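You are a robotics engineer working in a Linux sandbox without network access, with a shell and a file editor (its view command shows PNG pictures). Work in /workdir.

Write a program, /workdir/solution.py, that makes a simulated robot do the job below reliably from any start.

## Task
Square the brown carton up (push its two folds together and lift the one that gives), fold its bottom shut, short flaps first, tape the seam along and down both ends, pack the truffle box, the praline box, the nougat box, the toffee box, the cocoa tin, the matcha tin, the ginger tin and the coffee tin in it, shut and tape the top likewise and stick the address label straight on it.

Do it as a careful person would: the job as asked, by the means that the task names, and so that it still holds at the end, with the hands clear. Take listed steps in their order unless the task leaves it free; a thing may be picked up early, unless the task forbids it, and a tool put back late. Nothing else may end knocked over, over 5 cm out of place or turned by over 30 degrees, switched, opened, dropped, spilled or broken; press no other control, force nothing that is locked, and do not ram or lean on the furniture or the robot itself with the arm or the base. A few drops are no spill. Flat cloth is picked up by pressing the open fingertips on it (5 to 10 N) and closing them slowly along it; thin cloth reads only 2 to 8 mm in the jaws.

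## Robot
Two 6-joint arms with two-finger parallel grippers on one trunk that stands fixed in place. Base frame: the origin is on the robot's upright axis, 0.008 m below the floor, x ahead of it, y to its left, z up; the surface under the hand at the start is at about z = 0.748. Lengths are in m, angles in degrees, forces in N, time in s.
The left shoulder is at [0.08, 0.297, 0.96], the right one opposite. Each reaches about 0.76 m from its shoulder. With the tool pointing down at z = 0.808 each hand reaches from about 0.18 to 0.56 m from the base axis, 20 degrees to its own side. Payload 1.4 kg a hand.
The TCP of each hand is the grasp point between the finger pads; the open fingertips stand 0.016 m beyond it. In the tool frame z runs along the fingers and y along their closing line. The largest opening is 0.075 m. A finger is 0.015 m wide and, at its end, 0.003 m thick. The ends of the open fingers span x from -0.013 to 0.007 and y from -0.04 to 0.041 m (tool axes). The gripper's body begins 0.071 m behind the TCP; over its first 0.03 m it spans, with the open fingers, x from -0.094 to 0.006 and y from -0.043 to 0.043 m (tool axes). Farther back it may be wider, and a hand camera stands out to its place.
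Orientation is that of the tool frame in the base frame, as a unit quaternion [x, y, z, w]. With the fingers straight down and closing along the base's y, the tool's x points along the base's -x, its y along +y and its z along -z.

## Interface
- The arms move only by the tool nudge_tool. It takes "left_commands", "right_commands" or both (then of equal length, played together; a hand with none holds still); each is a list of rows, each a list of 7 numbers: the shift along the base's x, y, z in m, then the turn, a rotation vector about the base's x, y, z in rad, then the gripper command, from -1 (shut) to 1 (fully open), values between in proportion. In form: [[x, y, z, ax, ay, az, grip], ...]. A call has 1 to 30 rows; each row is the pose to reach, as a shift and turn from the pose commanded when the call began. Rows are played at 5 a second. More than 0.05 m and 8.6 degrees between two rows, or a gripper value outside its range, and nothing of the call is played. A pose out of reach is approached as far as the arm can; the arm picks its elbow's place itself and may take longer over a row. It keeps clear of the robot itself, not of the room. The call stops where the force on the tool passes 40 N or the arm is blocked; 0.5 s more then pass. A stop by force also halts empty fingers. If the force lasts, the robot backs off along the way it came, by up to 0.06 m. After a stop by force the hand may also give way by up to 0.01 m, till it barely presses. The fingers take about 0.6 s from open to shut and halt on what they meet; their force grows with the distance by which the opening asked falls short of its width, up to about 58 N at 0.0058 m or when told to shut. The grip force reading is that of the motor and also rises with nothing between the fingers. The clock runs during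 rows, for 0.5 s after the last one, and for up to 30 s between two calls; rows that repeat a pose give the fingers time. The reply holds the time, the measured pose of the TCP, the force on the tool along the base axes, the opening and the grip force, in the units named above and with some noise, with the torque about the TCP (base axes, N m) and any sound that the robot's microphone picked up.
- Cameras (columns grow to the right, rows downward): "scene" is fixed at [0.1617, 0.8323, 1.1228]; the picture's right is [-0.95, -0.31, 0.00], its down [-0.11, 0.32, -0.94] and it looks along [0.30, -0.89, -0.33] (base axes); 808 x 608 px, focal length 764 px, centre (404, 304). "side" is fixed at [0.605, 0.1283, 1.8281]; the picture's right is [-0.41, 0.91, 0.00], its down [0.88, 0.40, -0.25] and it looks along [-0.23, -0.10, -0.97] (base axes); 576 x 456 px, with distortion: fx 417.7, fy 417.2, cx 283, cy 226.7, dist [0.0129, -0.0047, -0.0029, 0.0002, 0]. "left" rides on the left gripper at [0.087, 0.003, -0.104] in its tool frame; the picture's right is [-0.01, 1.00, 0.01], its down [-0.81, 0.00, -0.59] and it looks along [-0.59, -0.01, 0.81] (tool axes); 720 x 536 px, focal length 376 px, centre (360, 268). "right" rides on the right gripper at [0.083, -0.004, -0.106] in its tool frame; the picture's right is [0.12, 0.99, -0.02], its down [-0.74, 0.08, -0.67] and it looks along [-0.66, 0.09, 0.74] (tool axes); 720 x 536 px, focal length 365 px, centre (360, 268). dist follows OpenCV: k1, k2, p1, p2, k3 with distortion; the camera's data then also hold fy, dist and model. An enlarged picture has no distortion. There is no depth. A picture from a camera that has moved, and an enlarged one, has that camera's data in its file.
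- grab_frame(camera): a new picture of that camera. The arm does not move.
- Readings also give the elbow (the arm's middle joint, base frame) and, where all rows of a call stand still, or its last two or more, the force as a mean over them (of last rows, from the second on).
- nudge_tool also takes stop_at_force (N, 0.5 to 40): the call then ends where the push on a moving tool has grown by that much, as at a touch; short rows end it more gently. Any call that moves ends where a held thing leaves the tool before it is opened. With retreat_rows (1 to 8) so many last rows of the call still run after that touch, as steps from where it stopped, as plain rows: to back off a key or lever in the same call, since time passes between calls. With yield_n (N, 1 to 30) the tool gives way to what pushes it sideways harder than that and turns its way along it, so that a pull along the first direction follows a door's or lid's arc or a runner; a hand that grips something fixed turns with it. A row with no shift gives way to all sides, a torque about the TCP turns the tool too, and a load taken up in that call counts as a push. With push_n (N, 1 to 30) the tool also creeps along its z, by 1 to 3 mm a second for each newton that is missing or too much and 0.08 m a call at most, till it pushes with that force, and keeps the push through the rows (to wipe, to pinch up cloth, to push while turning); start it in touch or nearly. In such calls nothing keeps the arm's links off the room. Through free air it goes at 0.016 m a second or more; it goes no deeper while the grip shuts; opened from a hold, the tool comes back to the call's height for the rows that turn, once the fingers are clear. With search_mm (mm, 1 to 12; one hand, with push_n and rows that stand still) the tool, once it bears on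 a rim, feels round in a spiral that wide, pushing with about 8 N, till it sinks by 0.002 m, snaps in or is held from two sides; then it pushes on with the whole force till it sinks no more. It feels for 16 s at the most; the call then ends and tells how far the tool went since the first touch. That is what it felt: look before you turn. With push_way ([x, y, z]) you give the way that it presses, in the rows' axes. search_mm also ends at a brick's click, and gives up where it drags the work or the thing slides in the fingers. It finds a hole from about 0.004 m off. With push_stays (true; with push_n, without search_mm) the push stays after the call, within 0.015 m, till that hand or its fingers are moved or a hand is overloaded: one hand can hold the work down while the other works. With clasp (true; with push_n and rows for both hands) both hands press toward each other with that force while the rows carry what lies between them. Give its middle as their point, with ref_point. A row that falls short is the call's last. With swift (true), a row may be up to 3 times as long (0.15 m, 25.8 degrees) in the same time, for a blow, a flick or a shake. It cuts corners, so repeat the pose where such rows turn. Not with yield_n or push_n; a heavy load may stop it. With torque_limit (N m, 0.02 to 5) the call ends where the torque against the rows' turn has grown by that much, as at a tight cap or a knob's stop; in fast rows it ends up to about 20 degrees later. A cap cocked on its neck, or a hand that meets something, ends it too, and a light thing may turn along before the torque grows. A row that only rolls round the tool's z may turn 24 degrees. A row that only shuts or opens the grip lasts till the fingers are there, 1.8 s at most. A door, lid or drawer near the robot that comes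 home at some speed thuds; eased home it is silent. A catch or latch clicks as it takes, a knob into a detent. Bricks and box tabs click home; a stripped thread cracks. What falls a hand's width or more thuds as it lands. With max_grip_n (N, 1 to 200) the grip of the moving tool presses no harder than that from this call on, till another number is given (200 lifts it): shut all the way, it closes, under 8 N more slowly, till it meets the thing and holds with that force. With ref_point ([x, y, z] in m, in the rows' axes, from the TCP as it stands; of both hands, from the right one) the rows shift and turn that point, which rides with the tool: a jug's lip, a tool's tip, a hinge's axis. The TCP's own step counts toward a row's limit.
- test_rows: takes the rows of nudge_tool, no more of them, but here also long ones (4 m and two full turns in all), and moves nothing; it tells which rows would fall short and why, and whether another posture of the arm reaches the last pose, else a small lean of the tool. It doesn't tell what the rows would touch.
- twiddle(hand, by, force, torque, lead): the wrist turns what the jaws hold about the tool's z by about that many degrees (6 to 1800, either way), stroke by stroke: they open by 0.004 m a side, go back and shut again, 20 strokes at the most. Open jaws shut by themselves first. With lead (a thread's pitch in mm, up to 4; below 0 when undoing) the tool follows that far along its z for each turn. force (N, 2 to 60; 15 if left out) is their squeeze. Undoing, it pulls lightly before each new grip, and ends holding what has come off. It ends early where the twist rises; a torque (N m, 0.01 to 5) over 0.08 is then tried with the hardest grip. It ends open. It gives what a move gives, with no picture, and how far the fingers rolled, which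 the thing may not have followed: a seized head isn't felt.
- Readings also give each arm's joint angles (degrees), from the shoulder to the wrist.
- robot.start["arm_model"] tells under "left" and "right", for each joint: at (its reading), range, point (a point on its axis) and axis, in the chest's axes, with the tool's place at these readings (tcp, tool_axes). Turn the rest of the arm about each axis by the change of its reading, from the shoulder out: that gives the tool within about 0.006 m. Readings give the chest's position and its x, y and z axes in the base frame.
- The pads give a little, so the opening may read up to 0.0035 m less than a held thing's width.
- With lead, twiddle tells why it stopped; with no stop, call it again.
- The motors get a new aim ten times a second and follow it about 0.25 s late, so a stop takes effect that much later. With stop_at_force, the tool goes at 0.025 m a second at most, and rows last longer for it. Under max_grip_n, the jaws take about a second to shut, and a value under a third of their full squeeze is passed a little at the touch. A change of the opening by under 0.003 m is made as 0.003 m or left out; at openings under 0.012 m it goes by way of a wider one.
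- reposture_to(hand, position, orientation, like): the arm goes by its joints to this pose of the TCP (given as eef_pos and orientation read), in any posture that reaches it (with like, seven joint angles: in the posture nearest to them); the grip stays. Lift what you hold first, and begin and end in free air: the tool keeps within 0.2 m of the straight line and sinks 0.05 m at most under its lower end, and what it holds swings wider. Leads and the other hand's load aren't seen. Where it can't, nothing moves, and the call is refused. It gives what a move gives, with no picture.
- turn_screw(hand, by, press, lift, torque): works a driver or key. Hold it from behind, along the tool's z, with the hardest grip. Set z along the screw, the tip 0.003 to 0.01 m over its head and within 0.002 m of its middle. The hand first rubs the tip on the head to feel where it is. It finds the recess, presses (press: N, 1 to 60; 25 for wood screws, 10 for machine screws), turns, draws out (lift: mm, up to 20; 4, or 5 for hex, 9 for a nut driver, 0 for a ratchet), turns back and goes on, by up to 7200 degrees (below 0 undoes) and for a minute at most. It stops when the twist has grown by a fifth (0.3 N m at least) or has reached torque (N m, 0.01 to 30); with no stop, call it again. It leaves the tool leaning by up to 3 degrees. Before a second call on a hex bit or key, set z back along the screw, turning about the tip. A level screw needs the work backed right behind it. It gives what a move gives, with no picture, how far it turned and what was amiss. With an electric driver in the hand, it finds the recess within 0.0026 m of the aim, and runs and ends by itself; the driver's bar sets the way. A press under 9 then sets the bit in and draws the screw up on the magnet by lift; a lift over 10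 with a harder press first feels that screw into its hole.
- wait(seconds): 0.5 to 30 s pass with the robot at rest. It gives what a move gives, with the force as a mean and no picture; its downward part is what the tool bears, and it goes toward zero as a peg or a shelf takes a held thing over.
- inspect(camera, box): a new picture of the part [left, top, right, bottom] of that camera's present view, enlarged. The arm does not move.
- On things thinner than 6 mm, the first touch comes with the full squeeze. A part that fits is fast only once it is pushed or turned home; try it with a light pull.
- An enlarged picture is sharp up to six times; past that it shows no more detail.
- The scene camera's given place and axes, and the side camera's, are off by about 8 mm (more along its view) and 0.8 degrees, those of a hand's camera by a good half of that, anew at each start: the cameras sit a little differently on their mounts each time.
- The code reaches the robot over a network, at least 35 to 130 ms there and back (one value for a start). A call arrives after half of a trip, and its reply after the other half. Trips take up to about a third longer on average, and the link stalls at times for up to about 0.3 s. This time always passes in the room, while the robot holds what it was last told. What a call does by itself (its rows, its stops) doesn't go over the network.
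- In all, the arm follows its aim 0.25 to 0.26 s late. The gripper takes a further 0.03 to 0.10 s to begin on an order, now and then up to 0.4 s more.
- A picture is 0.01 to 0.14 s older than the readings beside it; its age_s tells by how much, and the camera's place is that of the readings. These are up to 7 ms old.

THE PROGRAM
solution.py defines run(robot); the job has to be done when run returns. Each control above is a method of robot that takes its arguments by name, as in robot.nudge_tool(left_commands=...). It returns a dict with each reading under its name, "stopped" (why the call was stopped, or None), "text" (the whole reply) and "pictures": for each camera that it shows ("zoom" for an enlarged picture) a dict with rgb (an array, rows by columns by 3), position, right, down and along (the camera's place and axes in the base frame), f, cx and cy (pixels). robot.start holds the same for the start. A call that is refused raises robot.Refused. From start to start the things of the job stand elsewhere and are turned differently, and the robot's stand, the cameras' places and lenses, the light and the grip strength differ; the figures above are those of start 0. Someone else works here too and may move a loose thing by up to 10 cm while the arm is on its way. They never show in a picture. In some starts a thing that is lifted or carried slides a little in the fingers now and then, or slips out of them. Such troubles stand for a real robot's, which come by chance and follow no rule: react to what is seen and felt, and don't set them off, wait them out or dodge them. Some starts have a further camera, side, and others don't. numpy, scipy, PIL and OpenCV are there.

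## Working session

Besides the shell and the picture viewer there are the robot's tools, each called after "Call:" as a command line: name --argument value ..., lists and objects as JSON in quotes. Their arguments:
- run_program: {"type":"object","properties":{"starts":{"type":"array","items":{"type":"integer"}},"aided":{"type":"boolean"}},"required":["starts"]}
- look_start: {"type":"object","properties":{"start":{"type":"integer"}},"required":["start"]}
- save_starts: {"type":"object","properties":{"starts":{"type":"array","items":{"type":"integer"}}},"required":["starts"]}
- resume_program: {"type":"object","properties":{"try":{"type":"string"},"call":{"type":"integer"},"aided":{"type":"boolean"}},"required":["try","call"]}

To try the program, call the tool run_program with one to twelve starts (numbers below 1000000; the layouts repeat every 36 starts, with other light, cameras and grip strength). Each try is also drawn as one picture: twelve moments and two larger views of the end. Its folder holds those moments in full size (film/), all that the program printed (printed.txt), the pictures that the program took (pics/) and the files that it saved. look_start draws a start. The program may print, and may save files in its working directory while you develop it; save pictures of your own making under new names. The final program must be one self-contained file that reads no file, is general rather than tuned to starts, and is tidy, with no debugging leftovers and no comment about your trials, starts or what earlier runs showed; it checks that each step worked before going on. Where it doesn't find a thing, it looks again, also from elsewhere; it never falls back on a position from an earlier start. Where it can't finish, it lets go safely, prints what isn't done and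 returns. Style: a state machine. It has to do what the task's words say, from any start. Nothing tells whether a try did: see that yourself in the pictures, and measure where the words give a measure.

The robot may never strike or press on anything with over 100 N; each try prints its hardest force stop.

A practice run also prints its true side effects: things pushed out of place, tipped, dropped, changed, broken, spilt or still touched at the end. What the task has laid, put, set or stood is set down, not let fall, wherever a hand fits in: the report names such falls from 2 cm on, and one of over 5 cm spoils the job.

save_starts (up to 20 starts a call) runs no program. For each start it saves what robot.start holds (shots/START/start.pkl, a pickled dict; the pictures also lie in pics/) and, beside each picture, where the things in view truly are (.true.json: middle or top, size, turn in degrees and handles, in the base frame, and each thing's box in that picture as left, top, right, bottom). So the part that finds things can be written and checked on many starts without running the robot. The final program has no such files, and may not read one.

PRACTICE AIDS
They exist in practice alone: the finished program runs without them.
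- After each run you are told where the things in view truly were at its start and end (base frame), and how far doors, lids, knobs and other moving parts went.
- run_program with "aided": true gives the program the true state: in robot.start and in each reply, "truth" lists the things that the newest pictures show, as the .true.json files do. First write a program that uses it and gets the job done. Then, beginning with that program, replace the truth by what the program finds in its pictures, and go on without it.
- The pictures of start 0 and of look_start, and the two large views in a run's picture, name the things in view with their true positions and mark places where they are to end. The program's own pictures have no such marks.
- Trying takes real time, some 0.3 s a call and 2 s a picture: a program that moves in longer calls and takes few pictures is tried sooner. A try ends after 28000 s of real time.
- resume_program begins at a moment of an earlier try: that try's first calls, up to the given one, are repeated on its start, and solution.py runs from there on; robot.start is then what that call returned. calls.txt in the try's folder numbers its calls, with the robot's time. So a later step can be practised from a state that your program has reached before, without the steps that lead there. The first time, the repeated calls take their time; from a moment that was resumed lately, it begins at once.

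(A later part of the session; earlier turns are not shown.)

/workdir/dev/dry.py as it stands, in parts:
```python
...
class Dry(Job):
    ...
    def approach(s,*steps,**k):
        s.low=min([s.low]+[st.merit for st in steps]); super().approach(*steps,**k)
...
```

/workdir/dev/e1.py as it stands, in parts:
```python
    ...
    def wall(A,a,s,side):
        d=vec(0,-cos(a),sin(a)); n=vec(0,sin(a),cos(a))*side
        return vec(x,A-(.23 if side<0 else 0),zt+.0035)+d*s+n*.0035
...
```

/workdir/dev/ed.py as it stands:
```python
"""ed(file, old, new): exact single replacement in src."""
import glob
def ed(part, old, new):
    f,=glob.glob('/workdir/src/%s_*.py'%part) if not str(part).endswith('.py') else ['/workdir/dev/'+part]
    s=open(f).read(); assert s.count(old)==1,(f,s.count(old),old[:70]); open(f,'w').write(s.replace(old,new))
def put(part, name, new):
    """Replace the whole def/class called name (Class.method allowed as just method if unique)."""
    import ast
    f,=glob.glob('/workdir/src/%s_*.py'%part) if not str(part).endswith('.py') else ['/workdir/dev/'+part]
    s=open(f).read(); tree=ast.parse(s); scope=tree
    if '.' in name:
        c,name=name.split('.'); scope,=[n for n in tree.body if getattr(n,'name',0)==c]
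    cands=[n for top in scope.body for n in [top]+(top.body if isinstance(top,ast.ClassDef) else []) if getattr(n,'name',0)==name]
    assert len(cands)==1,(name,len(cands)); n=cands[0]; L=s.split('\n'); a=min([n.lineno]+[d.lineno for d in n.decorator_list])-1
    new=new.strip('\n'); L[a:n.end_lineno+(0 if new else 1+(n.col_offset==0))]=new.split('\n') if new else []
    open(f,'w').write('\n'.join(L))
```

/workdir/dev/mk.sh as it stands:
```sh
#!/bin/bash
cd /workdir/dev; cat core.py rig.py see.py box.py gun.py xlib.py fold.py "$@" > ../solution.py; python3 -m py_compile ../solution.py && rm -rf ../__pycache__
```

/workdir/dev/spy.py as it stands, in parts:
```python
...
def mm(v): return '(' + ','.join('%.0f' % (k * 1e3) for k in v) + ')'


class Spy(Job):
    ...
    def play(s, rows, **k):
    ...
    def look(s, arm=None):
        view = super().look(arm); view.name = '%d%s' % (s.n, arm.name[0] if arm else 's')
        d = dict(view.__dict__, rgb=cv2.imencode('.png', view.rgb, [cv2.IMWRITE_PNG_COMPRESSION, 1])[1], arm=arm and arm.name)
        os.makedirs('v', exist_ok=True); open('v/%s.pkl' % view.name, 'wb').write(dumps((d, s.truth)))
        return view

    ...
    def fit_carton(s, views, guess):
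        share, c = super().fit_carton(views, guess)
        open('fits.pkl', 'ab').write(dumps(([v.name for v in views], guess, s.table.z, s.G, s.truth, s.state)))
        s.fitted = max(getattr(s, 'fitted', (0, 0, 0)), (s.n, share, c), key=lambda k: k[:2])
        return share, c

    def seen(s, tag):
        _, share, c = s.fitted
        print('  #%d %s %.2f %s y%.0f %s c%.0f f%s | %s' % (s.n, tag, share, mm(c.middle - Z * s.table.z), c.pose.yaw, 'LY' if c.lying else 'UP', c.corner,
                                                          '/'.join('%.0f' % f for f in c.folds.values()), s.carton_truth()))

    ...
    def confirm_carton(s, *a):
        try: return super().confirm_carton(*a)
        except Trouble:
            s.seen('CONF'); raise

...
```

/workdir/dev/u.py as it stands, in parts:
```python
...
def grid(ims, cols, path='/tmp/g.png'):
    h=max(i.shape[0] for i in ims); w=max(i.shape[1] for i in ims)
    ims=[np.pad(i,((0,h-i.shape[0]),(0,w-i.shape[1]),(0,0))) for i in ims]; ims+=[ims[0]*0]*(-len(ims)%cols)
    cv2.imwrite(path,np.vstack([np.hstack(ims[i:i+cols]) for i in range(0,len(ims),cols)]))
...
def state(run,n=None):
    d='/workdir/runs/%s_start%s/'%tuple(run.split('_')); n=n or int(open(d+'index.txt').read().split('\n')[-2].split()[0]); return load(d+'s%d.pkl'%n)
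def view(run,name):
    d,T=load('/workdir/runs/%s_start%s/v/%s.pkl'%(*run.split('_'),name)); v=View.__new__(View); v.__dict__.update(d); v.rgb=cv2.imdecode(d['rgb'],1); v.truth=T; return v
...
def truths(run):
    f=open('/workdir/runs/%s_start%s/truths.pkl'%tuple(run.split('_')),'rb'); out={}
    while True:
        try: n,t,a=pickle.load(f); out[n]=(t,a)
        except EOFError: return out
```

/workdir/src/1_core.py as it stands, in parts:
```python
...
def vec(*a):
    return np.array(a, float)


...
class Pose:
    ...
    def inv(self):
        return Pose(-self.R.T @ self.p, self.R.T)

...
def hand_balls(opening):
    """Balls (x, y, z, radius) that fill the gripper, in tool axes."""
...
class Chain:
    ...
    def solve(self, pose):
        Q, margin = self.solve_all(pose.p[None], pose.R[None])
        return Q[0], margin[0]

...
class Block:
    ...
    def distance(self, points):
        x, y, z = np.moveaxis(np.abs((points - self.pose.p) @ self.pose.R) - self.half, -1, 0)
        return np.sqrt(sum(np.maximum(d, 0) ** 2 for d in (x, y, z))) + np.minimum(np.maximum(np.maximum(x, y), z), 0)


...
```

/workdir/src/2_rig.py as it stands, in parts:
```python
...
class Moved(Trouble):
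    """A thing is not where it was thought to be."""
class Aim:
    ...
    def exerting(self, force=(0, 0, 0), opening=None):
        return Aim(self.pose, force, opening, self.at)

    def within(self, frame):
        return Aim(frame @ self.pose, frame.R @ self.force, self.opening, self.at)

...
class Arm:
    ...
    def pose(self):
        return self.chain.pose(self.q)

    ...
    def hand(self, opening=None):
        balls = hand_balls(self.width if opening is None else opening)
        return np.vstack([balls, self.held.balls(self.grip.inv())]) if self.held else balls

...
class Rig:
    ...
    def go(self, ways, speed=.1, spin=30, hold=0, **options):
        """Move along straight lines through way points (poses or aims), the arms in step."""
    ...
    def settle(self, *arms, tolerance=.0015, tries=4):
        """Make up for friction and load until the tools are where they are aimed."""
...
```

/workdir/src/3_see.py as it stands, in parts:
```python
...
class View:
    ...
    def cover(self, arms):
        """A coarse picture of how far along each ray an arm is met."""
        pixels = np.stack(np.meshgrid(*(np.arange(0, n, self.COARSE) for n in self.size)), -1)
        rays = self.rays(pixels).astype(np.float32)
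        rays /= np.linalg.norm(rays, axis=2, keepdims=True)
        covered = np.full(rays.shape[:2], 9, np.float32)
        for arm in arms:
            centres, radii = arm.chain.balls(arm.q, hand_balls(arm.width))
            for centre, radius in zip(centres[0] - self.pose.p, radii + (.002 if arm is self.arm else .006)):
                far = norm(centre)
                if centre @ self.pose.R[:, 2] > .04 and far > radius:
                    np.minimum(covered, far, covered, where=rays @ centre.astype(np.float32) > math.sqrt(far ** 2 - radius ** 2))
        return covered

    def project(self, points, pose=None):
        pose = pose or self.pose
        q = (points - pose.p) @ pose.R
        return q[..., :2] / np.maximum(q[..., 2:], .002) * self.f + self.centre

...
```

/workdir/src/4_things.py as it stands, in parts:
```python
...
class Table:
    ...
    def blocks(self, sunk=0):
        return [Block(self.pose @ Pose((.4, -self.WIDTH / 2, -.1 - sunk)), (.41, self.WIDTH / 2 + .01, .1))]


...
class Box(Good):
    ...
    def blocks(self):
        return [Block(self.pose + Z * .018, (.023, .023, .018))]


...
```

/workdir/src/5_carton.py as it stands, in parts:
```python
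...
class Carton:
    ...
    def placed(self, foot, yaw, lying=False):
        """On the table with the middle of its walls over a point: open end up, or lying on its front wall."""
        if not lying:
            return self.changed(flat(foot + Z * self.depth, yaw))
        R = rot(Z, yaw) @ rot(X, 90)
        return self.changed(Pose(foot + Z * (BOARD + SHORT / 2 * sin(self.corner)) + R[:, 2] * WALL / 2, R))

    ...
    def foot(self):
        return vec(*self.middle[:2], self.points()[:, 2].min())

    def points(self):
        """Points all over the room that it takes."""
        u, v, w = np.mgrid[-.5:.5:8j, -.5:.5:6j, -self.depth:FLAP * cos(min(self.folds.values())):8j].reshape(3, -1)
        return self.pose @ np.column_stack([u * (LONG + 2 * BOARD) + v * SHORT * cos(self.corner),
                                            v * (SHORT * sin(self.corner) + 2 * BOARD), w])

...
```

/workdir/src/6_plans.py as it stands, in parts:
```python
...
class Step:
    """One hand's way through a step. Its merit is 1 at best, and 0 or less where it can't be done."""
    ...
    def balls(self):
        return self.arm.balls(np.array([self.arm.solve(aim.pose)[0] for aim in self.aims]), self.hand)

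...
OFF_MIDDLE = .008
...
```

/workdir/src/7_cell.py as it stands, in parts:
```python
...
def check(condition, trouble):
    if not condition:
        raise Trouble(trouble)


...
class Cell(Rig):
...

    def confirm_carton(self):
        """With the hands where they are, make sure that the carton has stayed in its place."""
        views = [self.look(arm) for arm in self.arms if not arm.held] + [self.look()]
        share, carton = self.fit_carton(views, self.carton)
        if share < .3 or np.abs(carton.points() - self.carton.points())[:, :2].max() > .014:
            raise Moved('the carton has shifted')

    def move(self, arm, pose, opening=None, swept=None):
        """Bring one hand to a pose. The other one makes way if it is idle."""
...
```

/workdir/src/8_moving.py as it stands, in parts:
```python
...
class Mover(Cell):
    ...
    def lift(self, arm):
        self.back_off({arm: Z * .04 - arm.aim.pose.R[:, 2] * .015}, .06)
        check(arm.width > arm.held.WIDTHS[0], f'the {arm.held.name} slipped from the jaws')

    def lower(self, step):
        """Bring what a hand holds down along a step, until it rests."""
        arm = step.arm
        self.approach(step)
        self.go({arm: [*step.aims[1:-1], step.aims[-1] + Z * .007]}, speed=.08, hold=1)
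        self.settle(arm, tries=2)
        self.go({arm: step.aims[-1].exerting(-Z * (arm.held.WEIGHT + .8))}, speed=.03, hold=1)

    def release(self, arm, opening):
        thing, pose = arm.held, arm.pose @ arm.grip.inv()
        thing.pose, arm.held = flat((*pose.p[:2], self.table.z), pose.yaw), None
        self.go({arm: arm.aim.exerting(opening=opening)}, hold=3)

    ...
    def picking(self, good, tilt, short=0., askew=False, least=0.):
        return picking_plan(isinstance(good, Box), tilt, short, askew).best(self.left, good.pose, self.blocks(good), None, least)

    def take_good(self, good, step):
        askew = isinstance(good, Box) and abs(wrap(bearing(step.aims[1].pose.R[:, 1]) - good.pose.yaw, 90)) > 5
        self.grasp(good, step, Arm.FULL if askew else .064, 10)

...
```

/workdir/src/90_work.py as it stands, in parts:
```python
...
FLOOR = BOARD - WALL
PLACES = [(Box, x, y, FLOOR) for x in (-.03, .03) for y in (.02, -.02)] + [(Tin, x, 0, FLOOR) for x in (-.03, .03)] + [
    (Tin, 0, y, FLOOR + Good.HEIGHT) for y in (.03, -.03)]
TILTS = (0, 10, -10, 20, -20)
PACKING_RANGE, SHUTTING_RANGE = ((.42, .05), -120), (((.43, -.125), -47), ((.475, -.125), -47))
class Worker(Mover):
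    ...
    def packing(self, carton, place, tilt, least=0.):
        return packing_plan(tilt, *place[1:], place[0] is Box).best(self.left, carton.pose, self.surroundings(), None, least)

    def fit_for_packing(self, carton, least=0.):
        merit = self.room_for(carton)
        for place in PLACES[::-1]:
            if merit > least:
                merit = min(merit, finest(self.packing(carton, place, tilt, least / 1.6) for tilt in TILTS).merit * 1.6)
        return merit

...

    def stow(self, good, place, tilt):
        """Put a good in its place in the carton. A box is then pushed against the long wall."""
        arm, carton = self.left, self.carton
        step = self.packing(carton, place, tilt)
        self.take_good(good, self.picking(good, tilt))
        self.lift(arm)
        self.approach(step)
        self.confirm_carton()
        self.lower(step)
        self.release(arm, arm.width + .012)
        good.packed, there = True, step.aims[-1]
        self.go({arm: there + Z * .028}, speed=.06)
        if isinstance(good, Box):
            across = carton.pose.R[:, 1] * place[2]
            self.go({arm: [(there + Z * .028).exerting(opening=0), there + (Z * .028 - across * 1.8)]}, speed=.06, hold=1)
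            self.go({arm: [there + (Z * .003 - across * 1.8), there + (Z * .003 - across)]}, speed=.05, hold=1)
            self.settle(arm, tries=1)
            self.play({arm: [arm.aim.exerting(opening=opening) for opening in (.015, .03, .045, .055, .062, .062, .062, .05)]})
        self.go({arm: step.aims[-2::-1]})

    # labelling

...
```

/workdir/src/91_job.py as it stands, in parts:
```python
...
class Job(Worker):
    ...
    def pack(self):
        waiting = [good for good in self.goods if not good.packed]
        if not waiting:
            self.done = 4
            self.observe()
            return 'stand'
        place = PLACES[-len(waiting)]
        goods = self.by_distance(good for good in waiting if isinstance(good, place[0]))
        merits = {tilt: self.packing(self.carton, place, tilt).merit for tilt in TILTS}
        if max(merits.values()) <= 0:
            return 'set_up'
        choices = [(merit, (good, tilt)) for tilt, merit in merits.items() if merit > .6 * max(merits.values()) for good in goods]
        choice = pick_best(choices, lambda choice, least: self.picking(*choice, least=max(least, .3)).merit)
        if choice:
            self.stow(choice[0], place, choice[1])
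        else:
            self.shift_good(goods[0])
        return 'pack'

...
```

```bash
cd /workdir/dev; cat > /tmp/e.py <<'EOF'
from ed import *
ed(3, "centres, radii = arm.chain.balls(arm.q, hand_balls(arm.width))", "centres, radii = arm.chain.balls(arm.q, arm.hand())")
put(7, 'Cell.confirm_carton', '''    def confirm_carton(self):
        """With the hands where they are, make sure that the carton has stayed in its place. Returns it as it is seen."""
        views = [self.look(arm) for arm in self.arms if arm.held is not self.gun] + [self.look()]
        share, carton = self.fit_carton(views, self.carton)
        if share < .3 or np.abs(carton.points() - self.carton.points())[:, :2].max() > .014:
            raise Moved('the carton has shifted')
        return carton.placed(vec(*carton.foot[:2], self.table.z), carton.pose.yaw, carton.lying)
''')
ed(90, """PLACES = [(Box, x, y, FLOOR) for x in (-.03, .03) for y in (.02, -.02)] + [(Tin, x, 0, FLOOR) for x in (-.03, .03)] + [""",
"""PLACES = [(Box, x, y, FLOOR) for x in (-.0275, .0275) for y in (.02, -.02)] + [(Tin, x, 0, FLOOR) for x in (-.028, .028)] + [""")
ed(90, "TILTS = (0, 10, -10, 20, -20)", "TILTS = (0, 3, 6, -4, -8, 10)")
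put(90, 'Worker.stow', '''    def stow(self, good, place, tilt):
        """Put a good in its place in the carton. A box is then pushed against the long wall."""
        arm, step = self.left, self.packing(self.carton, place, tilt)
        self.take_good(good, self.picking(good, tilt, OFF_MIDDLE))
        self.lift(arm)
        self.approach(step)
        check(arm.width > good.WIDTHS[0], f'the {good.name} slipped from the jaws')
        thought, self.carton = self.carton, self.confirm_carton()
        aims = [aim.within(self.carton.pose @ thought.pose.inv()) for aim in step.aims]
        self.lower(Step(1, arm, aims[:5], step.hand))
        self.release(arm, arm.width + .012)
        good.packed = True
        self.go({arm: aims[5]}, speed=.06)
        if isinstance(good, Box):
            self.go({arm: [aims[5].exerting(opening=0), aims[6]]}, speed=.06, hold=2)
            self.settle(arm, tolerance=.003, tries=1)
            self.go({arm: aims[7:]}, speed=.05, hold=1)
            self.settle(arm, tries=1)
            self.play({arm: [arm.aim.exerting(opening=opening) for opening in (.015, .03, .045, .055, .06, .06, .06, .05)]})
        self.go({arm: aims[3::-1]})
''')
ed(91, "self.picking(*choice, least=max(least, .3))", "self.picking(*choice, OFF_MIDDLE, least=max(least, .3))")
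EOF
python3 - < /tmp/e.py; ./q <<'EOF'
from u import *
job=state('068_1',429); c=job.carton
t=time.time()
for place in PLACES:
    print(place[1:], [round(job.packing(c,place,t).merit,2) for t in TILTS])
print(time.time()-t, job.fit_for_packing(c))
EOF
```

```text
(-0.0275, 0.02, -0.0975) [0.19, 0.16, 0.15, -1.0, -1.0, 0.11]
(-0.0275, -0.02, -0.0975) [0.28, 0.27, 0.25, -1.0, -1.0, 0.11]
(0.0275, 0.02, -0.0975) [0.19, 0.16, 0.21, -1.0, -1.0, 0.11]
(0.0275, -0.02, -0.0975) [0.28, 0.27, 0.25, -1.0, -1.0, 0.11]
(-0.028, 0, -0.0975) [0.25, 0.52, 0.56, -1.0, -1.0, 0.34]
(0.028, 0, -0.0975) [0.25, 0.52, 0.56, -1.0, -1.0, 0.34]
(0, 0.03, -0.061000000000000006) [0.52, 0.23, -1.0, 0.66, 0.66, -1.0]
(0, -0.03, -0.061000000000000006) [0.52, 0.23, -1.0, 0.62, 0.6, -1.0]
3.238729953765869 0.30051117663558036
```

```bash
cd /workdir/dev; grep -n "def hand_balls" -A16 ../src/1_core.py; grep -n "self.link" -B1 -A4 ../src/1_core.py | head -50; ./q <<'EOF'
from u import *
job=state('068_1',429); c=job.carton; arm=job.left
names=[s+k for s in c.folds for k in (' wall',' flap')]
for place,t in ((PLACES[0],0),(PLACES[1],0),(PLACES[2],6),(PLACES[3],0),(PLACES[4],6),(PLACES[6],-4)):
    s=job.packing(c,place,t); print(place[1:],t,round(s.merit,2))
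    for a in s.aims:
        q,m=arm.solve(a.pose); C,r=arm.chain.balls(q,s.hand)
        g=sorted(((b.distance(C[0])-r).min(),names[i],int((b.distance(C[0])-r).argmin())-len(arm.chain.link)) for i,b in enumerate(c.blocks()))[:2]
        L=c.pose.inv()@a.pose
        print('   ',mm(L.p),np.round(L.R[:,2],2),np.round(L.R[0,0],1),'m%.0f'%m,[('%.1f'%(x*1e3),n,k) for x,n,k in g])
EOF
```

```text
117:def hand_balls(opening):
118-    """Balls (x, y, z, radius) that fill the gripper, in tool axes."""
119-    balls = []
120-    for z, xs, out, r in ((.011, (-.008, .002), .002, .005), (0, (-.009, .001), .003, .007),
121-                          (-.018, (-.022, -.002), .005, .010), (-.038, (-.048, -.026, -.005), .008, .013),
122-                          (-.058, (-.082, -.055, -.03, -.007), .011, .014)):
123-        balls += [(x, s * (opening / 2 + out), z, r) for x in xs for s in (1, -1)]
124-    balls += [(x, y, -.086, .023) for x in (-.075, -.044, -.013) for y in (-.024, .024)]
125-    balls += [(-.044, 0, -.125, .04), (-.044, 0, -.166, .042), (.095, 0, -.118, .019)]
126-    balls += [(x, 0, -.125, .009) for x in (.01, .03, .05, .07)]
127-    return np.array(balls)
128-
129-
130-class Chain:
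131-    """One arm: base yaw, three pitch joints, wrist yaw and roll."""
132-    USED = [0, 1, 3, 4, 5, 6]
133-    LEVEL = np.radians([0, 0, 90, 0, 90, 0])
153-        links += [(3, centre + Z * .055, .04), (3, (pitch + centre) / 2 + Z * .035, .036)]
154:        self.link, self.link_ball = [k[0] for k in links], np.array([[*k[1], k[2]] for k in links])
155-
156-    def frames(self, Q):
157-        """Turn and shift of each link for rows of joint angles."""
158-        R, t, out = np.eye(3)[None], np.zeros((1, 3)), []
--
178-        links = self.frames(Q)
179:        arm = np.stack([links[i][0] @ b[:3] + links[i][1] for i, b in zip(self.link, self.link_ball)], 1)
180-        R, t = links[-1]
181-        tool = (self.tool @ hand[:, :3]) @ R.transpose(0, 2, 1) + t[:, None]
182:        return np.concatenate([arm, tool], 1), np.r_[self.link_ball[:, 3], hand[:, 3]]
183-
184-    def solve_all(self, P, R):
185-        """Joint angles for rows of tool places and axes, and their margins in degrees (below 0: out of reach)."""
186-        w = P + R @ self.wrist - self.base
(-0.0275, 0.02, -0.0975) 0 0.19
    (-3,12,135) [ 0.    0.17 -0.98] 1.0 m14 [('57.7', 'back flap', 1), ('68.7', 'front flap', 2)]
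    (-6,13,87) [ 0.    0.17 -0.99] 1.0 m25 [('33.0', 'back flap', 1), ('48.5', 'front flap', 10)]
    (-10,14,38) [-0.    0.16 -0.99] 1.0 m31 [('13.2', 'left flap', 18), ('26.1', 'back flap', 13)]
    (-13,14,-10) [ 0.    0.15 -0.99] 1.0 m31 [('4.5', 'left flap', 27), ('22.5', 'right flap', 34)]
    (-16,15,-59) [-0.    0.14 -0.99] 1.0 m32 [('0.7', 'left flap', 27), ('2.5', 'left wall', 18)]
    (-16,15,-33) [-0.    0.14 -0.99] 1.0 m32 [('0.9', 'left flap', 27), ('14.0', 'left wall', 18)]
    (-16,-20,-33) [-0.    0.14 -0.99] 1.0 m32 [('-1.1', 'front flap', 24), ('0.9', 'left flap', 27)]
    (-16,-20,-54) [-0.    0.14 -0.99] 1.0 m32 [('-0.6', 'front wall', 24), ('-0.5', 'front flap', 24)]
    (-17,-5,-54) [-0.    0.14 -0.99] 1.0 m32 [('0.7', 'left flap', 27), ('2.6', 'left wall', 18)]
(-0.0275, -0.02, -0.0975) 0 0.28
    (-3,-8,135) [ 0.    0.17 -0.98] 1.0 m17 [('52.7', 'front flap', 2), ('71.7', 'back flap', 1)]
    (-6,-11,86) [-0.    0.15 -0.99] 1.0 m26 [('26.6', 'front flap', 10), ('53.1', 'left flap', 18)]
    (-10,-15,37) [-0.    0.12 -0.99] 1.0 m31 [('5.9', 'front flap', 24), ('13.6', 'left flap', 18)]
    (-13,-19,-11) [-0.   0.1 -1. ] 1.0 m32 [('1.8', 'front flap', 24), ('4.5', 'left flap', 27)]
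    (-17,-22,-60) [-0.    0.07 -1.  ] 1.0 m32 [('0.6', 'front wall', 24), ('0.7', 'left flap', 27)]
    (-17,-22,-34) [ 0.    0.07 -1.  ] 1.0 m32 [('0.1', 'front flap', 24), ('0.9', 'left flap', 27)]
    (-16,13,-34) [ 0.    0.07 -1.  ] 1.0 m32 [('0.9', 'left flap', 27), ('13.9', 'right flap', 34)]
    (-16,13,-55) [ 0.    0.07 -1.  ] 1.0 m32 [('0.7', 'left flap', 27), ('2.8', 'left wall', 18)]
    (-17,-2,-55) [ 0.    0.07 -1.  ] 1.0 m32 [('0.7', 'left flap', 27), ('2.8', 'left wall', 18)]
(0.0275, 0.02, -0.0975) 6 0.21
    (2,12,135) [ 0.1   0.17 -0.98] -1.0 m14 [('57.3', 'back flap', 2), ('68.5', 'front flap', 3)]
    (6,14,86) [ 0.1   0.15 -0.98] -1.0 m23 [('32.4', 'back flap', 2), ('49.4', 'front flap', 11)]
    (9,15,37) [ 0.1   0.12 -0.99] -1.0 m30 [('20.0', 'right flap', 19), ('23.3', 'back flap', 16)]
    (12,16,-12) [ 0.1   0.1  -0.99] -1.0 m37 [('9.3', 'left flap', 34), ('9.7', 'right flap', 18)]
    (16,18,-61) [ 0.1   0.07 -0.99] -1.0 m37 [('0.5', 'back flap', -2), ('5.5', 'left flap', 34)]
    (16,18,-35) [ 0.1   0.07 -0.99] -1.0 m37 [('5.7', 'left flap', 34), ('7.0', 'right flap', 27)]
    (16,-17,-35) [ 0.1   0.07 -0.99] -1.0 m38 [('4.3', 'front flap', 19), ('5.7', 'left flap', 34)]
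    (16,-17,-56) [ 0.1   0.07 -0.99] -1.0 m38 [('4.9', 'front flap', 19), ('5.5', 'left flap', 34)]
    (16,-2,-56) [ 0.1   0.07 -0.99] -1.0 m38 [('5.5', 'left flap', 34), ('8.2', 'right flap', 27)]
(0.0275, -0.02, -0.0975) 0 0.28
    (3,-8,135) [ 0.    0.17 -0.98] -1.0 m16 [('52.7', 'front flap', 1), ('71.7', 'back flap', 2)]
    (6,-11,86) [-0.    0.15 -0.99] -1.0 m25 [('26.6', 'front flap', 9), ('51.4', 'right flap', 19)]
    (10,-15,37) [-0.    0.12 -0.99] -1.0 m33 [('5.9', 'front flap', 19), ('9.5', 'right flap', 19)]
    (13,-19,-11) [-0.   0.1 -1. ] -1.0 m40 [('-0.4', 'right flap', 27), ('1.8', 'front flap', 19)]
    (17,-22,-60) [-0.    0.07 -1.  ] -1.0 m41 [('-1.2', 'right flap', 27), ('0.6', 'front wall', 19)]
    (17,-22,-34) [ 0.    0.07 -1.  ] -1.0 m41 [('-2.6', 'right flap', 27), ('0.1', 'front flap', 19)]
    (17,13,-34) [ 0.    0.07 -1.  ] -1.0 m37 [('-2.6', 'right flap', 27), ('15.4', 'right wall', 19)]
    (17,13,-55) [ 0.    0.07 -1.  ] -1.0 m40 [('-1.5', 'right flap', 27), ('2.8', 'right wall', 19)]
    (17,-2,-55) [ 0.    0.07 -1.  ] -1.0 m40 [('-1.5', 'right flap', 27), ('2.8', 'right wall', 19)]
(-0.028, 0, -0.0975) 6 0.56
    (-2,2,135) [-0.1   0.17 -0.98] 1.0 m15 [('60.2', 'front flap', 2), ('63.9', 'back flap', 3)]
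    (-6,1,86) [-0.1   0.15 -0.98] 1.0 m24 [('37.7', 'front flap', 10), ('44.6', 'back flap', 7)]
    (-9,-0,37) [-0.1   0.12 -0.99] 1.0 m29 [('19.7', 'front flap', 24), ('23.5', 'left flap', 18)]
    (-13,-1,-12) [-0.1   0.1  -0.99] 1.0 m29 [('6.1', 'right flap', 34), ('13.0', 'left flap', 18)]
    (-16,-2,-61) [-0.1   0.07 -0.99] 1.0 m30 [('2.8', 'right flap', 34), ('9.2', 'left flap', 18)]
    (-16,-2,-35) [-0.1   0.07 -0.99] 1.0 m30 [('1.4', 'right flap', 34), ('9.4', 'left flap', 18)]
(0, 0.03, -0.061000000000000006) -4 0.66
    (10,19,135) [ 0.07  0.19 -0.98] 1.0 m16 [('54.4', 'back flap', 3), ('73.9', 'front flap', 0)]
    (10,21,96) [ 0.07  0.18 -0.98] 1.0 m20 [('26.7', 'back flap', 3), ('52.6', 'front flap', 12)]
    (10,23,57) [ 0.07  0.17 -0.98] 1.0 m20 [('20.6', 'back flap', 11), ('30.8', 'front flap', 18)]
    (10,25,17) [ 0.07  0.16 -0.98] 1.0 m20 [('15.6', 'back flap', 17), ('20.7', 'left flap', 19)]
    (10,27,-22) [ 0.07  0.15 -0.99] 1.0 m20 [('11.8', 'right flap', 34), ('12.1', 'back flap', 17)]
    (10,27,4) [ 0.07  0.15 -0.99] 1.0 m20 [('12.9', 'back flap', 17), ('16.9', 'back wall', 3)]
```

```bash
cd /workdir; cat src/mk.sh; src/mk.sh "def UNTIL(job): return job.done>=4 or sum(job.failures.values())>1 or job.n>700" "RESUME=429" "def HOOK(job): job.failures.clear()"
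```

```text
#!/bin/sh
# mk.sh            -> clean final program
# mk.sh 'python'   -> with the development layer and these extra lines
cd /workdir; cat src/[0-9]*.py > solution.py
if [ $# -gt 0 ]; then cat dev/spy.py >> solution.py; printf '%s\n' "$@" >> solution.py; fi
python3 -m py_compile solution.py
```

Call:
resume_program --try "068_start1" --call 429 --aided true

```text
start 1: the program ran to its end; ended at 963 s after 199 calls; force stops 0; side effects: none; picture: runs/069_start1/film.png
truly, at the start (base frame, m): brown carton middle [0.449, 0.033, 0.741], turned -77.0 degrees; truffle box middle [0.644, 0.073, 0.757], turned 122.0 degrees; brown carton inside top [0.406, 0.023, 0.823], turned -77.0 degrees; praline box middle [0.416, 0.324, 0.757], turned 47.0 degrees; nougat box middle [0.547, 0.418, 0.757], turned -84.0 degrees; toffee box middle [0.671, 0.206, 0.757], turned -5.0 degrees; cocoa tin middle [0.755, 0.239, 0.758], turned -164.0 degrees; matcha tin middle [0.541, 0.311, 0.758], turned -94.0 degrees; ginger tin middle [0.357, 0.407, 0.758], turned -153.0 degrees; coffee tin middle [0.512, 0.193, 0.758], turned 143.0 degrees; address label middle [0.443, -0.511, 0.814], turned -115.0 degrees; label feeder middle [0.473, -0.525, 0.777], turned -115.0 degrees; red tape gun middle [0.495, -0.345, 0.768], turned -4.0 degrees; brown carton right bottom flap middle [0.407, -0.177, 0.744], turned to -0.0 degrees (shut 90.0, open 0.0); brown carton back bottom flap middle [0.395, -0.143, 0.751], turned to 0.0 degrees (shut 90.0, open 0.0); brown carton left wall middle [0.442, 0.067, 0.748], turned to 2.0 degrees (shut 90.0, open 0.0)
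truly, at the end (base frame, m): brown carton middle [0.501, 0.014, 0.792], turned -121.0 degrees; truffle box middle [0.466, 0.006, 0.763], turned -30.0 degrees; brown carton inside top [0.431, 0.056, 0.747], turned -121.0 degrees; praline box middle [0.491, 0.048, 0.763], turned 60.0 degrees; nougat box middle [0.365, 0.057, 0.763], turned -121.0 degrees; toffee box middle [0.393, 0.099, 0.768], turned 61.0 degrees; matcha tin middle [0.411, 0.058, 0.804], turned -113.0 degrees; ginger tin middle [0.418, 0.044, 0.761], turned 86.0 degrees; coffee tin middle [0.464, 0.037, 0.8], turned -155.0 degrees; address label middle [0.443, -0.511, 0.814], turned -115.0 degrees; brown carton back top flap middle [0.358, 0.092, 0.883], turned to 1.0 degrees (shut 90.0, open 0.0); brown carton right top flap middle [0.369, -0.048, 0.879], turned to -1.5 degrees (shut 90.0, open 0.0); brown carton left top flap middle [0.489, 0.154, 0.879], turned to 0.1 degrees (shut 90.0, open 0.0); brown carton back wall middle [0.357, 0.093, 0.792], turned to 92.4 degrees (shut 90.0, open 0.0); brown carton front top flap middle [0.503, 0.013, 0.883], turned to -3.4 degrees (shut 90.0, open 0.0); brown carton left wall middle [0.489, 0.154, 0.792], turned to 87.6 degrees (shut 90.0, open 0.0)
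truly, parts that move: brown carton right bottom flap turns from 90 (shut) to 0 (open) degrees: -0 at the start, -0 to 90 on the way, 89.7 at the end; brown carton back bottom flap turns from 90 (shut) to 0 (open) degrees: 0 at the start, 0 to 90.1 on the way, 90 at the end; brown carton left wall turns from 90 (shut) to 0 (open) degrees: 2 at the start, 2 to 87.7 on the way, 87.6 at the end; brown carton left top flap turns from 90 (shut) to 0 (open) degrees: 0.1 at the start, 0.1 to 0.1 on the way, 0.1 at the end; brown carton left bottom flap turns from 90 (shut) to 0 (open) degrees: 90 at the start, 89.7 to 90 on the way, 89.7 at the end; brown carton front bottom flap turns from 90 (shut) to 0 (open) degrees: 90.2 at the start, 90 to 90.2 on the way, 90 at the end; brown carton right wall turns from 90 (shut) to 0 (open) degrees: 87.6 at the start, 87.6 to 87.6 on the way, 87.6 at the end; brown carton front top flap turns from 90 (shut) to 0 (open) degrees: 0.5 at the start, -13.1 to 0.5 on the way, -3.4 at the end
resumed 068_start1 429.0
= pack -> pack #454 688s cpu1
  #457 toffee box off (-3,4) 1
= pack -> pack #479 730s cpu2
  !! 501 stow.release stopped in row 2 (left hand): the arm was blocked (forearm on something outside); the commanded pose is now the measured one ['the left forearm leant on something, up to 14 N', 'stopped in row 2 (left hand): the arm was blocked (forearm on something outside); the comm']
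= pack -> pack #508 778s cpu3
  #513 nougat box off (-4,2) 1
= pack -> pack #536 824s cpu3
= pack -> pack #559 860s cpu5
= pack -> pack #580 894s cpu6
  #583 coffee tin off (-5,2) 0
= pack -> pack #600 926s cpu8
  #604 matcha tin off (-1,4) 0
= pack -> pack #624 960s cpu9
  #628 see 0.49 (429,52,54) y-120 UP c90 f2/-1/1/-2 | T(430,55,53) y-121 t90 c88 f-2/0/1/-3
= pack -> stand #628 963s cpu10
Not done: folding its top, taping its top, sticking the label on, putting the tape gun back
```

```bash
cd /workdir; cat dev/tr.sh; dev/tr.sh 069_start1 430 560 | cut -c1-150
```

```text
#!/bin/sh
# tr.sh run from to   (repeats of the carton's truth and of the caller are left out)
awk -v a=$2 -v b=$3 '{n=substr($1,2)+0} n>=a && n<=b' /workdir/runs/$1/trace.txt | python3 -c "
import sys,re
last=who=None
for l in sys.stdin:
    head,_,rest=l.rstrip().partition(' | '); t,_,x=rest.partition(' !! '); n,_,w,h=head.split(' ',3)
    h=re.sub(r'-0([,)])',r'0\1',h).replace('(',' ').replace(')','')
    print(n,'' if w==who else w.split('.')[-1],h,'' if t==last else '|'+t,re.sub(r'[\[\]\x27]|heard: |,? ?stops so far: .','',x)[:40]); last,who=t,w
"
#430 travel l 410,320,81 e 0,-1,7 F 0,0,1 w63 |T(427,56,53) y-120 t90 c88 f0/0/1/-3 
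#431 settle l 408,322,73 e -1,1,-1 F 0,0,1 w63  
#433 grasp l 411,324,19 e 1,2,0 F -1,0,2 w63  
#434 settle l 408,323,18 e -2,0,-1 F 1,0,0 w63  
#435 jaws l 408,322,16 e -2,0,-3 F 0,0,0 w45  
#436 back_off l 405,322,66 e -5,-1,-7 F -1,1,-2 w45  
#437 travel l 442,52,227 e 0,3,4 F -5,3,-3 w45 r 282,-457,242 e 1,-1,0 F 2,-1,-1 w75  
#438 settle l 443,47,225 e 0,-1,2 F 0,-1,1 w45  
#439  l 443,49,219 e 0,1,-4 F -4,1,-3 w45  
#440  l 441,47,221 e -1,-1,-2 F -1,1,-1 w45  
#444 travel l 442,48,227 e -3,0,3 F -7,5,-3 w45  
#445 settle l 444,48,225 e 0,0,1 F -2,1,-1 w45  
#446 lower l 453,59,38 e 0,0,1 F 0,-1,1 w45  
#447  l 450,61,28 e -4,3,-2 F 1,0,0 w45  
#448 release l 452,61,29 e -1,2,-1 F 0,0,0 w57  
#449 stow l 452,61,53 e -1,2,-3 F 1,0,-1 w57  
#450  l 423,76,54 e 0,0,-2 F 3,-2,-1 w0  
#451  l 435,71,34 e -1,3,0 F 0,0,0 w0  
#452 settle l 436,70,35 e 0,1,0 F -2,2,0 w0  
#453 stow l 438,69,34 e 2,0,0 F 0,0,0 w50 |T(428,56,53) y-120 t90 c88 f0/0/1/-3 
#454  l 448,48,221 e 4,0,-3 F 1,0,-1 w50  
#455 travel l 431,450,79 e 0,1,4 F -4,-2,0 w64  
#456 settle l 431,448,75 e 0,-1,0 F -2,-1,0 w64  
#458 grasp l 432,453,21 e 1,0,2 F 1,0,0 w64  
#459 settle l 431,453,18 e 0,0,-1 F 1,0,0 w64  
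#460 jaws l 430,453,16 e -1,-1,-3 F 0,0,0 w45  
#461 back_off l 429,452,66 e -2,-1,-7 F -1,-1,-2 w45  
#462 travel l 429,59,225 e 2,1,1 F 5,-3,1 w45  
#463 settle l 426,59,223 e -1,1,-1 F 2,0,0 w45  
#467 travel l 428,59,229 e 0,1,5 F -6,3,-4 w45  
#468 settle l 428,59,222 e 0,1,-2 F 2,-1,0 w45  
#469 lower l 416,80,38 e -4,2,3 F 0,0,0 w45  
#470 settle l 419,78,32 e -1,0,-3 F -2,1,0 w45  
#471  l 420,78,33 e 0,0,-2 F 0,0,-1 w45  
#472 lower l 420,78,27 e 0,0,-1 F 1,0,0 w45  
#473 release l 419,78,28 e -1,0,-1 F 0,0,0 w57  
#474 stow l 420,79,49 e 0,1,-5 F -1,0,0 w57  
#475  l 452,61,53 e 2,1,-1 F -4,2,0 w0  
#476  l 440,68,30 e 2,0,-3 F 2,-1,-2 w0  
#477 settle l 437,68,32 e 0,1,-1 F 2,-2,0 w0  
#478 stow l 437,69,33 e 0,1,0 F 1,0,0 w51 |T(429,55,53) y-120 t90 c88 f0/0/1/-3 
#479  l 428,57,222 e 1,-1,-1 F -5,2,-2 w51  
#480 travel l 459,378,81 e 0,1,7 F 0,0,1 w64  
#481 settle l 456,376,73 e -3,0,-2 F 3,0,-1 w64  
#482  l 461,377,74 e 1,0,0 F -2,-1,0 w64  
#484 grasp l 468,383,20 e 5,1,2 F -2,-1,1 w64  
#485 settle l 462,381,15 e -1,0,-4 F 0,0,0 w64  
#486  l 462,381,16 e -1,0,-3 F 1,0,-1 w64  
#487 jaws l 463,381,17 e -1,0,-2 F 2,0,0 w45  
#488 back_off l 458,380,67 e -4,0,-6 F 1,0,-3 w45  
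#489 travel l 439,39,227 e 0,2,4 F 3,-1,0 w45  
#490 settle l 437,37,225 e -1,0,1 F -1,2,-2 w45  
#494 travel l 439,39,225 e -1,1,2 F 3,-1,-1 w45  
#495 settle l 439,38,226 e -1,0,2 F -2,2,-2 w45  
#496  l 441,37,224 e 1,-1,0 F -1,1,0 w45  
#497 lower l 437,27,53 e 1,2,18 F -4,3,6 w45  
#498 settle l 437,23,49 e 1,-1,14 F -4,2,10 w45  
#499  l 441,16,31 e 5,-8,-4 F 0,-1,8 w46 |T(430,55,53) y-120 t90 c88 f0/0/1/-3 
#500 lower l 442,17,29 e 6,-7,0 F 1,-1,11 w46  
#501 release l 442,15,16 e 0,0,0 F -4,3,1 w58  stopped in row 2 (left hand): the arm wa
#502 stow l 430,27,49 e -6,3,-5 F 0,0,0 w58  
#503  l 404,46,52 e -2,5,-3 F 4,-2,-1 w1  
#504 settle l 405,42,53 e -1,0,-1 F -2,3,1 w1  
#505 stow l 417,33,37 e -2,-1,4 F -2,2,-1 w1  
#506 settle l 419,33,33 e 0,-1,-1 F -5,3,1 w1  
#507 stow l 420,33,32 e 1,-1,-1 F -1,1,0 w51 |T(431,55,53) y-120 t90 c88 f0/0/1/-3 
#508  l 442,36,216 e 2,-1,-8 F 0,0,-2 w51 |T(431,55,53) y-120 t90 c88 f-1/0/1/-3 
#509 travel l 543,431,79 e -1,2,4 F -1,-1,0 w64  
#510 settle l 544,430,72 e 0,1,-3 F 0,1,1 w64  
#511  l 542,428,71 e -2,-1,-4 F 9,2,-1 w64  
#512  l 545,430,77 e 1,1,2 F 8,3,-1 w64  
#514 grasp l 544,430,26 e 1,1,7 F 0,0,0 w64  
#515 settle l 544,430,18 e 1,1,-1 F 0,1,0 w64  
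#516 jaws l 544,429,15 e 1,0,-4 F 0,0,0 w45  
#517 back_off l 540,428,62 e -3,-1,-12 F 0,-1,-2 w45  
#518 travel l 423,52,220 e 0,3,-3 F 4,-2,2 w45  
#519 settle l 422,50,223 e -1,1,-1 F -1,0,0 w45  
#523 travel l 422,51,224 e -2,3,0 F -2,2,-1 w45  
#524 settle l 426,48,223 e 2,0,-1 F 0,-1,1 w45  
#525 lower l 421,33,54 e 18,-11,19 F -1,0,4 w45  
#526 settle l 397,50,25 e -6,6,-11 F 0,0,2 w45 |T(429,55,53) y-121 t90 c88 f-1/0/1/-3 
#527  l 395,50,25 e -8,5,-10 F 1,0,-1 w45  
#528 lower l 395,49,25 e -8,5,-4 F 2,-1,3 w45  
#529 release l 396,49,24 e -7,5,-4 F -1,1,1 w57 |T(428,56,53) y-121 t90 c88 f-1/0/1/-3 
#530 stow l 394,50,42 e -9,6,-12 F 0,0,-1 w57 |T(427,56,53) y-121 t90 c88 f-1/0/1/-3 
#531  l 422,31,46 e -11,4,-8 F -3,3,0 w0  
#532 settle l 432,26,49 e -1,0,-6 F -3,3,-1 w0  
#533 stow l 421,34,30 e 0,0,-3 F 2,-2,-2 w0 |T(427,55,53) y-121 t90 c88 f-1/0/1/-3 
#534 settle l 420,34,34 e 0,0,1 F 1,-2,-1 w0  
#535 stow l 421,35,36 e 1,0,3 F 0,0,0 w50 |T(430,53,53) y-120 t90 c88 f-1/0/1/-3 
#536  l 420,47,221 e -4,-1,-3 F -4,4,-3 w50 |T(430,53,53) y-120 t90 c88 f-2/0/1/-3 
#538 travel l 339,269,73 e -1,1,-1 F 2,0,0 w64  
#540 grasp l 341,273,21 e 0,2,2 F 0,-1,1 w64  
#541 settle l 339,273,17 e -2,2,-2 F 0,1,1 w64  
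#542  l 340,272,18 e -1,0,-1 F -1,-1,-1 w64  
#543 jaws l 342,272,18 e 1,0,0 F 0,0,0 w46  
#544 back_off l 341,269,71 e 1,-1,-2 F 0,1,-1 w46  
#545 travel l 436,57,225 e -3,4,1 F -5,3,-3 w46  
#546 settle l 438,54,223 e -1,0,-1 F -2,2,-3 w46  
#550 travel l 436,55,221 e -3,3,-3 F 6,-4,2 w46  
#551 settle l 440,54,228 e 1,2,4 F -6,4,-4 w46  
#552  l 439,51,223 e -1,-1,0 F -1,1,-1 w46  
#553 lower l 443,62,33 e 2,-5,-3 F 0,0,0 w46  
#554 settle l 442,66,31 e 1,-1,-5 F 3,-2,-2 w46  
#555  l 441,67,35 e 0,0,0 F 2,-1,-1 w46  
#556 lower l 441,68,33 e 1,1,4 F 2,-1,0 w46  
#557 release l 440,67,33 e 0,0,5 F 0,0,0 w58 |T(431,55,53) y-121 t90 c88 f-2/0/1/-3 
#558 stow l 436,69,54 e -4,2,0 F -4,3,0 w58 |T(430,55,53) y-121 t90 c88 f-2/0/1/-3 
#559  l 437,58,222 e -2,6,-2 F -2,1,-1 w58  
#560 travel l 344,410,73 e -3,0,-2 F -1,0,0 w64  
```

View /workdir/runs/069_start1/film.png

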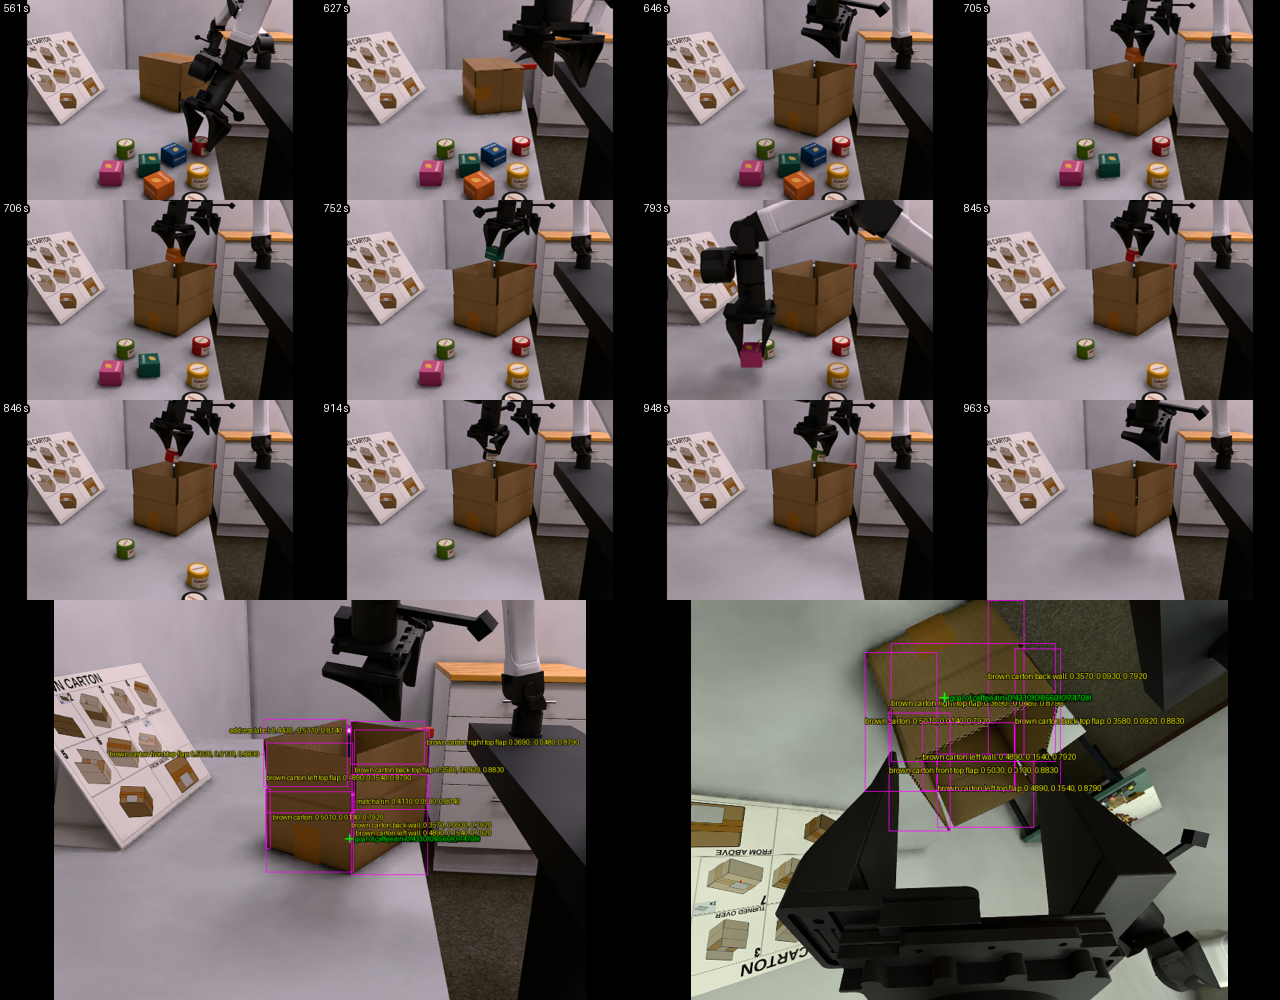

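```bash
cd /workdir/dev; sed -n 135,156p ../src/1_core.py; ls ../runs/069_start1/film; grep -E "^#(51[4-8]) " ../runs/069_start1/trace.txt | cut -c1-60; ls ../runs/069_start1/v | tr '\n' ' '
```

```text
    def __init__(self, model, chest):
        used = self.USED
        self.limits = np.radians(model['range'])[used]
        self.zero = np.radians(model['at'])[used]
        self.points = chest @ np.array(model['point'])[used]
        self.axes = np.array([unit(chest.R @ model['axis'][i]) for i in used])
        self.tool = chest @ Pose(model['tcp'], Rotation.from_matrix(np.array(model['tool_axes']).T).as_matrix())
        self.tool, self.points, self.axes = self.joints(self.LEVEL)
        self.zero = self.LEVEL
        base, shoulder, elbow, pitch, yaw, roll = self.points
        self.base, self.shoulder = base, shoulder
        self.upper, self.fore, self.neck = norm(elbow - shoulder), norm(pitch - elbow), yaw[0] - pitch[0]
        self.bend = math.atan2(pitch[2] - elbow[2], pitch[0] - elbow[0])
        centre = vec(yaw[0], roll[1], roll[2])
        self.wrist = self.tool.inv() @ centre
        self.sign = np.sign([self.axes[0, 2], 1, 1, 1, self.axes[4, 2], self.axes[5, 0]])
        links = [(1, shoulder + (elbow - shoulder) * s, .048) for s in (0, .25, .5, .75, 1)]
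        links += [(2, pitch - X * d, .04) for d in (0, .05, .1, .15, .2)]
        links += [(3, centre + Z * .055, .04), (3, (pitch + centre) / 2 + Z * .035, .036)]
        self.link, self.link_ball = [k[0] for k in links], np.array([[*k[1], k[2]] for k in links])

    def frames(self, Q):
00_561s.png
01_627s.png
02_646s.png
03_705s.png
04_706s.png
05_752s.png
06_793s.png
07_845s.png
08_846s.png
09_914s.png
10_948s.png
11_963s.png
#514 787s take_good.grasp l(544,430,26) e(1,1,7) F(0,0,0) w6
#515 788s grasp.settle l(544,430,18) e(1,1,-1) F(0,1,-0) w64
#516 791s grasp.jaws l(544,429,15) e(1,0,-4) F(0,0,0) w45 | 
#517 793s lift.back_off l(540,428,62) e(-3,-1,-12) F(0,-1,-2
#518 798s stow.travel l(423,52,220) e(-0,3,-3) F(4,-2,2) w45
432l.pkl 441l.pkl 442r.pkl 443s.pkl 457l.pkl 464l.pkl 465r.pkl 466s.pkl 483l.pkl 491l.pkl 492r.pkl 493s.pkl 513l.pkl 520l.pkl 521r.pkl 522s.pkl 539l.pkl 547l.pkl 548r.pkl 549s.pkl 562l.pkl 569l.pkl 570r.pkl 571s.pkl 583l.pkl 589l.pkl 590r.pkl 591s.pkl 604l.pkl 613l.pkl 614r.pkl 615s.pkl 626l.pkl 627r.pkl 628s.pkl 
```

```bash
cd /workdir/dev; ./q <<'EOF'
from u import *
job=state('069_1',479); arm=job.left; T=truths('069_1'); c=state('069_1',508).carton
v=view('069_1','493s')
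ims=[]
for f,q in (('06_793s',T[517][1][0][0]),):
    im=cv2.imread('/workdir/runs/069_start1/film/%s.png'%f); print(im.shape, v.size)
    im=cv2.resize(im,tuple((v.size*2).astype(int)),interpolation=cv2.INTER_CUBIC)
    im=(255*(im/255.)**.55).astype(np.uint8)
    C,r=arm.chain.balls(q,hand_balls(.045))
    for i,(p,rr) in enumerate(zip(C[0],r)):
        if i<5 or 12<=i<38: continue
        uv=v.project(p)*2; d=(p-v.pose.p)@v.pose.R[:,2]
        cv2.circle(im,tuple(uv.astype(int).tolist()),int(2*rr/d*v.f),(0,255,0),1)
    ims.append(im[:1000,200:1100])
grid(ims,1)
names=[s+k for s in c.folds for k in (' wall',' flap')]
for n in (446,469,497,498,499,525,526,529,553):
    q=T[n][1][0][0]; C,r=arm.chain.balls(q,hand_balls(.045))
    g=sorted(((b.distance(C[0])-r).min(),names[i],int((b.distance(C[0])-r).argmin())-len(arm.chain.link)) for i,b in enumerate(c.blocks()))[:3]
    print(n,np.degrees(q).round(),np.degrees(T[n][1][0][3]-q).round(1),[('%.1f'%(x*1e3),n,k) for x,n,k in g],[mm(c.pose.inv()@C[0][k]) for k in (9,10,11)])
EOF
```

```text
(400, 640, 3) [808. 608.]
446 [26. 43. 89. 41. 90. 86.] [-0.3  0.2  0.6 -1.5 -0.5 -0.2] [('4.5', 'left flap', 27), ('5.2', 'left wall', 18), ('9.2', 'right flap', 34)] ['(-46,-167,321)', '(-63,46,121)', '(-61,21,155)']
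469 [26. 38. 98. 40. 90. 86.] [-0.1  0.8  0.2 -1.3 -0.4  0.1] [('-1.1', 'front flap', 27), ('1.2', 'front wall', 18), ('5.4', 'left flap', 26)] ['(-46,-185,332)', '(-62,15,120)', '(-60,-8,155)']
497 [ 39.  45.  80.  49.  86. -81.] [ 0.   3.4 -1.  -1.4 -0.4 -0.2] [('5.8', 'right flap', 27), ('9.2', 'left flap', 34), ('20.4', 'back flap', 24)] ['(16,-165,323)', '(51,57,139)', '(47,34,174)']
498 [ 39.  46.  79.  49.  85. -81.] [ 0.   4.7  0.1 -3.4 -0.6 -0.5] [('5.0', 'right flap', 27), ('9.8', 'left flap', 34), ('18.1', 'back flap', 24)] ['(17,-162,319)', '(51,60,135)', '(47,37,170)']
499 [ 39.  48.  80.  46.  84. -81.] [-0.2  3.8  0.5 -1.5 -0.1 -0.4] [('0.7', 'back flap', -2), ('3.2', 'right flap', 27), ('8.1', 'right wall', 19)] ['(19,-154,308)', '(53,63,117)', '(49,40,152)']
525 [ 42.  39.  92.  40.  92. -79.] [ 0.2  2.   0.6  1.4 -0.8  0.5] [('-5.8', 'right flap', 27), ('12.2', 'right wall', 19), ('18.7', 'front flap', 26)] ['(28,-186,334)', '(72,26,138)', '(67,1,171)']
526 [ 42.  42.  93.  43.  91. -78.] [ 0.1  0.6  0.2  0.9 -0.9  0.2] [('-1.5', 'right flap', 26), ('1.4', 'front flap', 30), ('1.6', 'front wall', 25)] ['(31,-174,318)', '(72,19,104)', '(68,-1,140)']
529 [ 42.  42.  94.  42.  90. -78.] [ 0.3  0.3  0.  -0.1 -0.3 -0. ] [('-1.3', 'right flap', 26), ('1.3', 'front flap', 30), ('1.6', 'front wall', 25)] ['(30,-174,318)', '(71,19,104)', '(66,-2,140)']
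553 [29. 44. 87. 46. 96. 89.] [-0.1  0.9 -1.7  1.2 -0.2 -0.5] [('-5.1', 'right flap', 34), ('8.2', 'back flap', -2), ('15.4', 'left flap', 19)] ['(-33,-162,318)', '(-38,49,117)', '(-38,26,153)']
```

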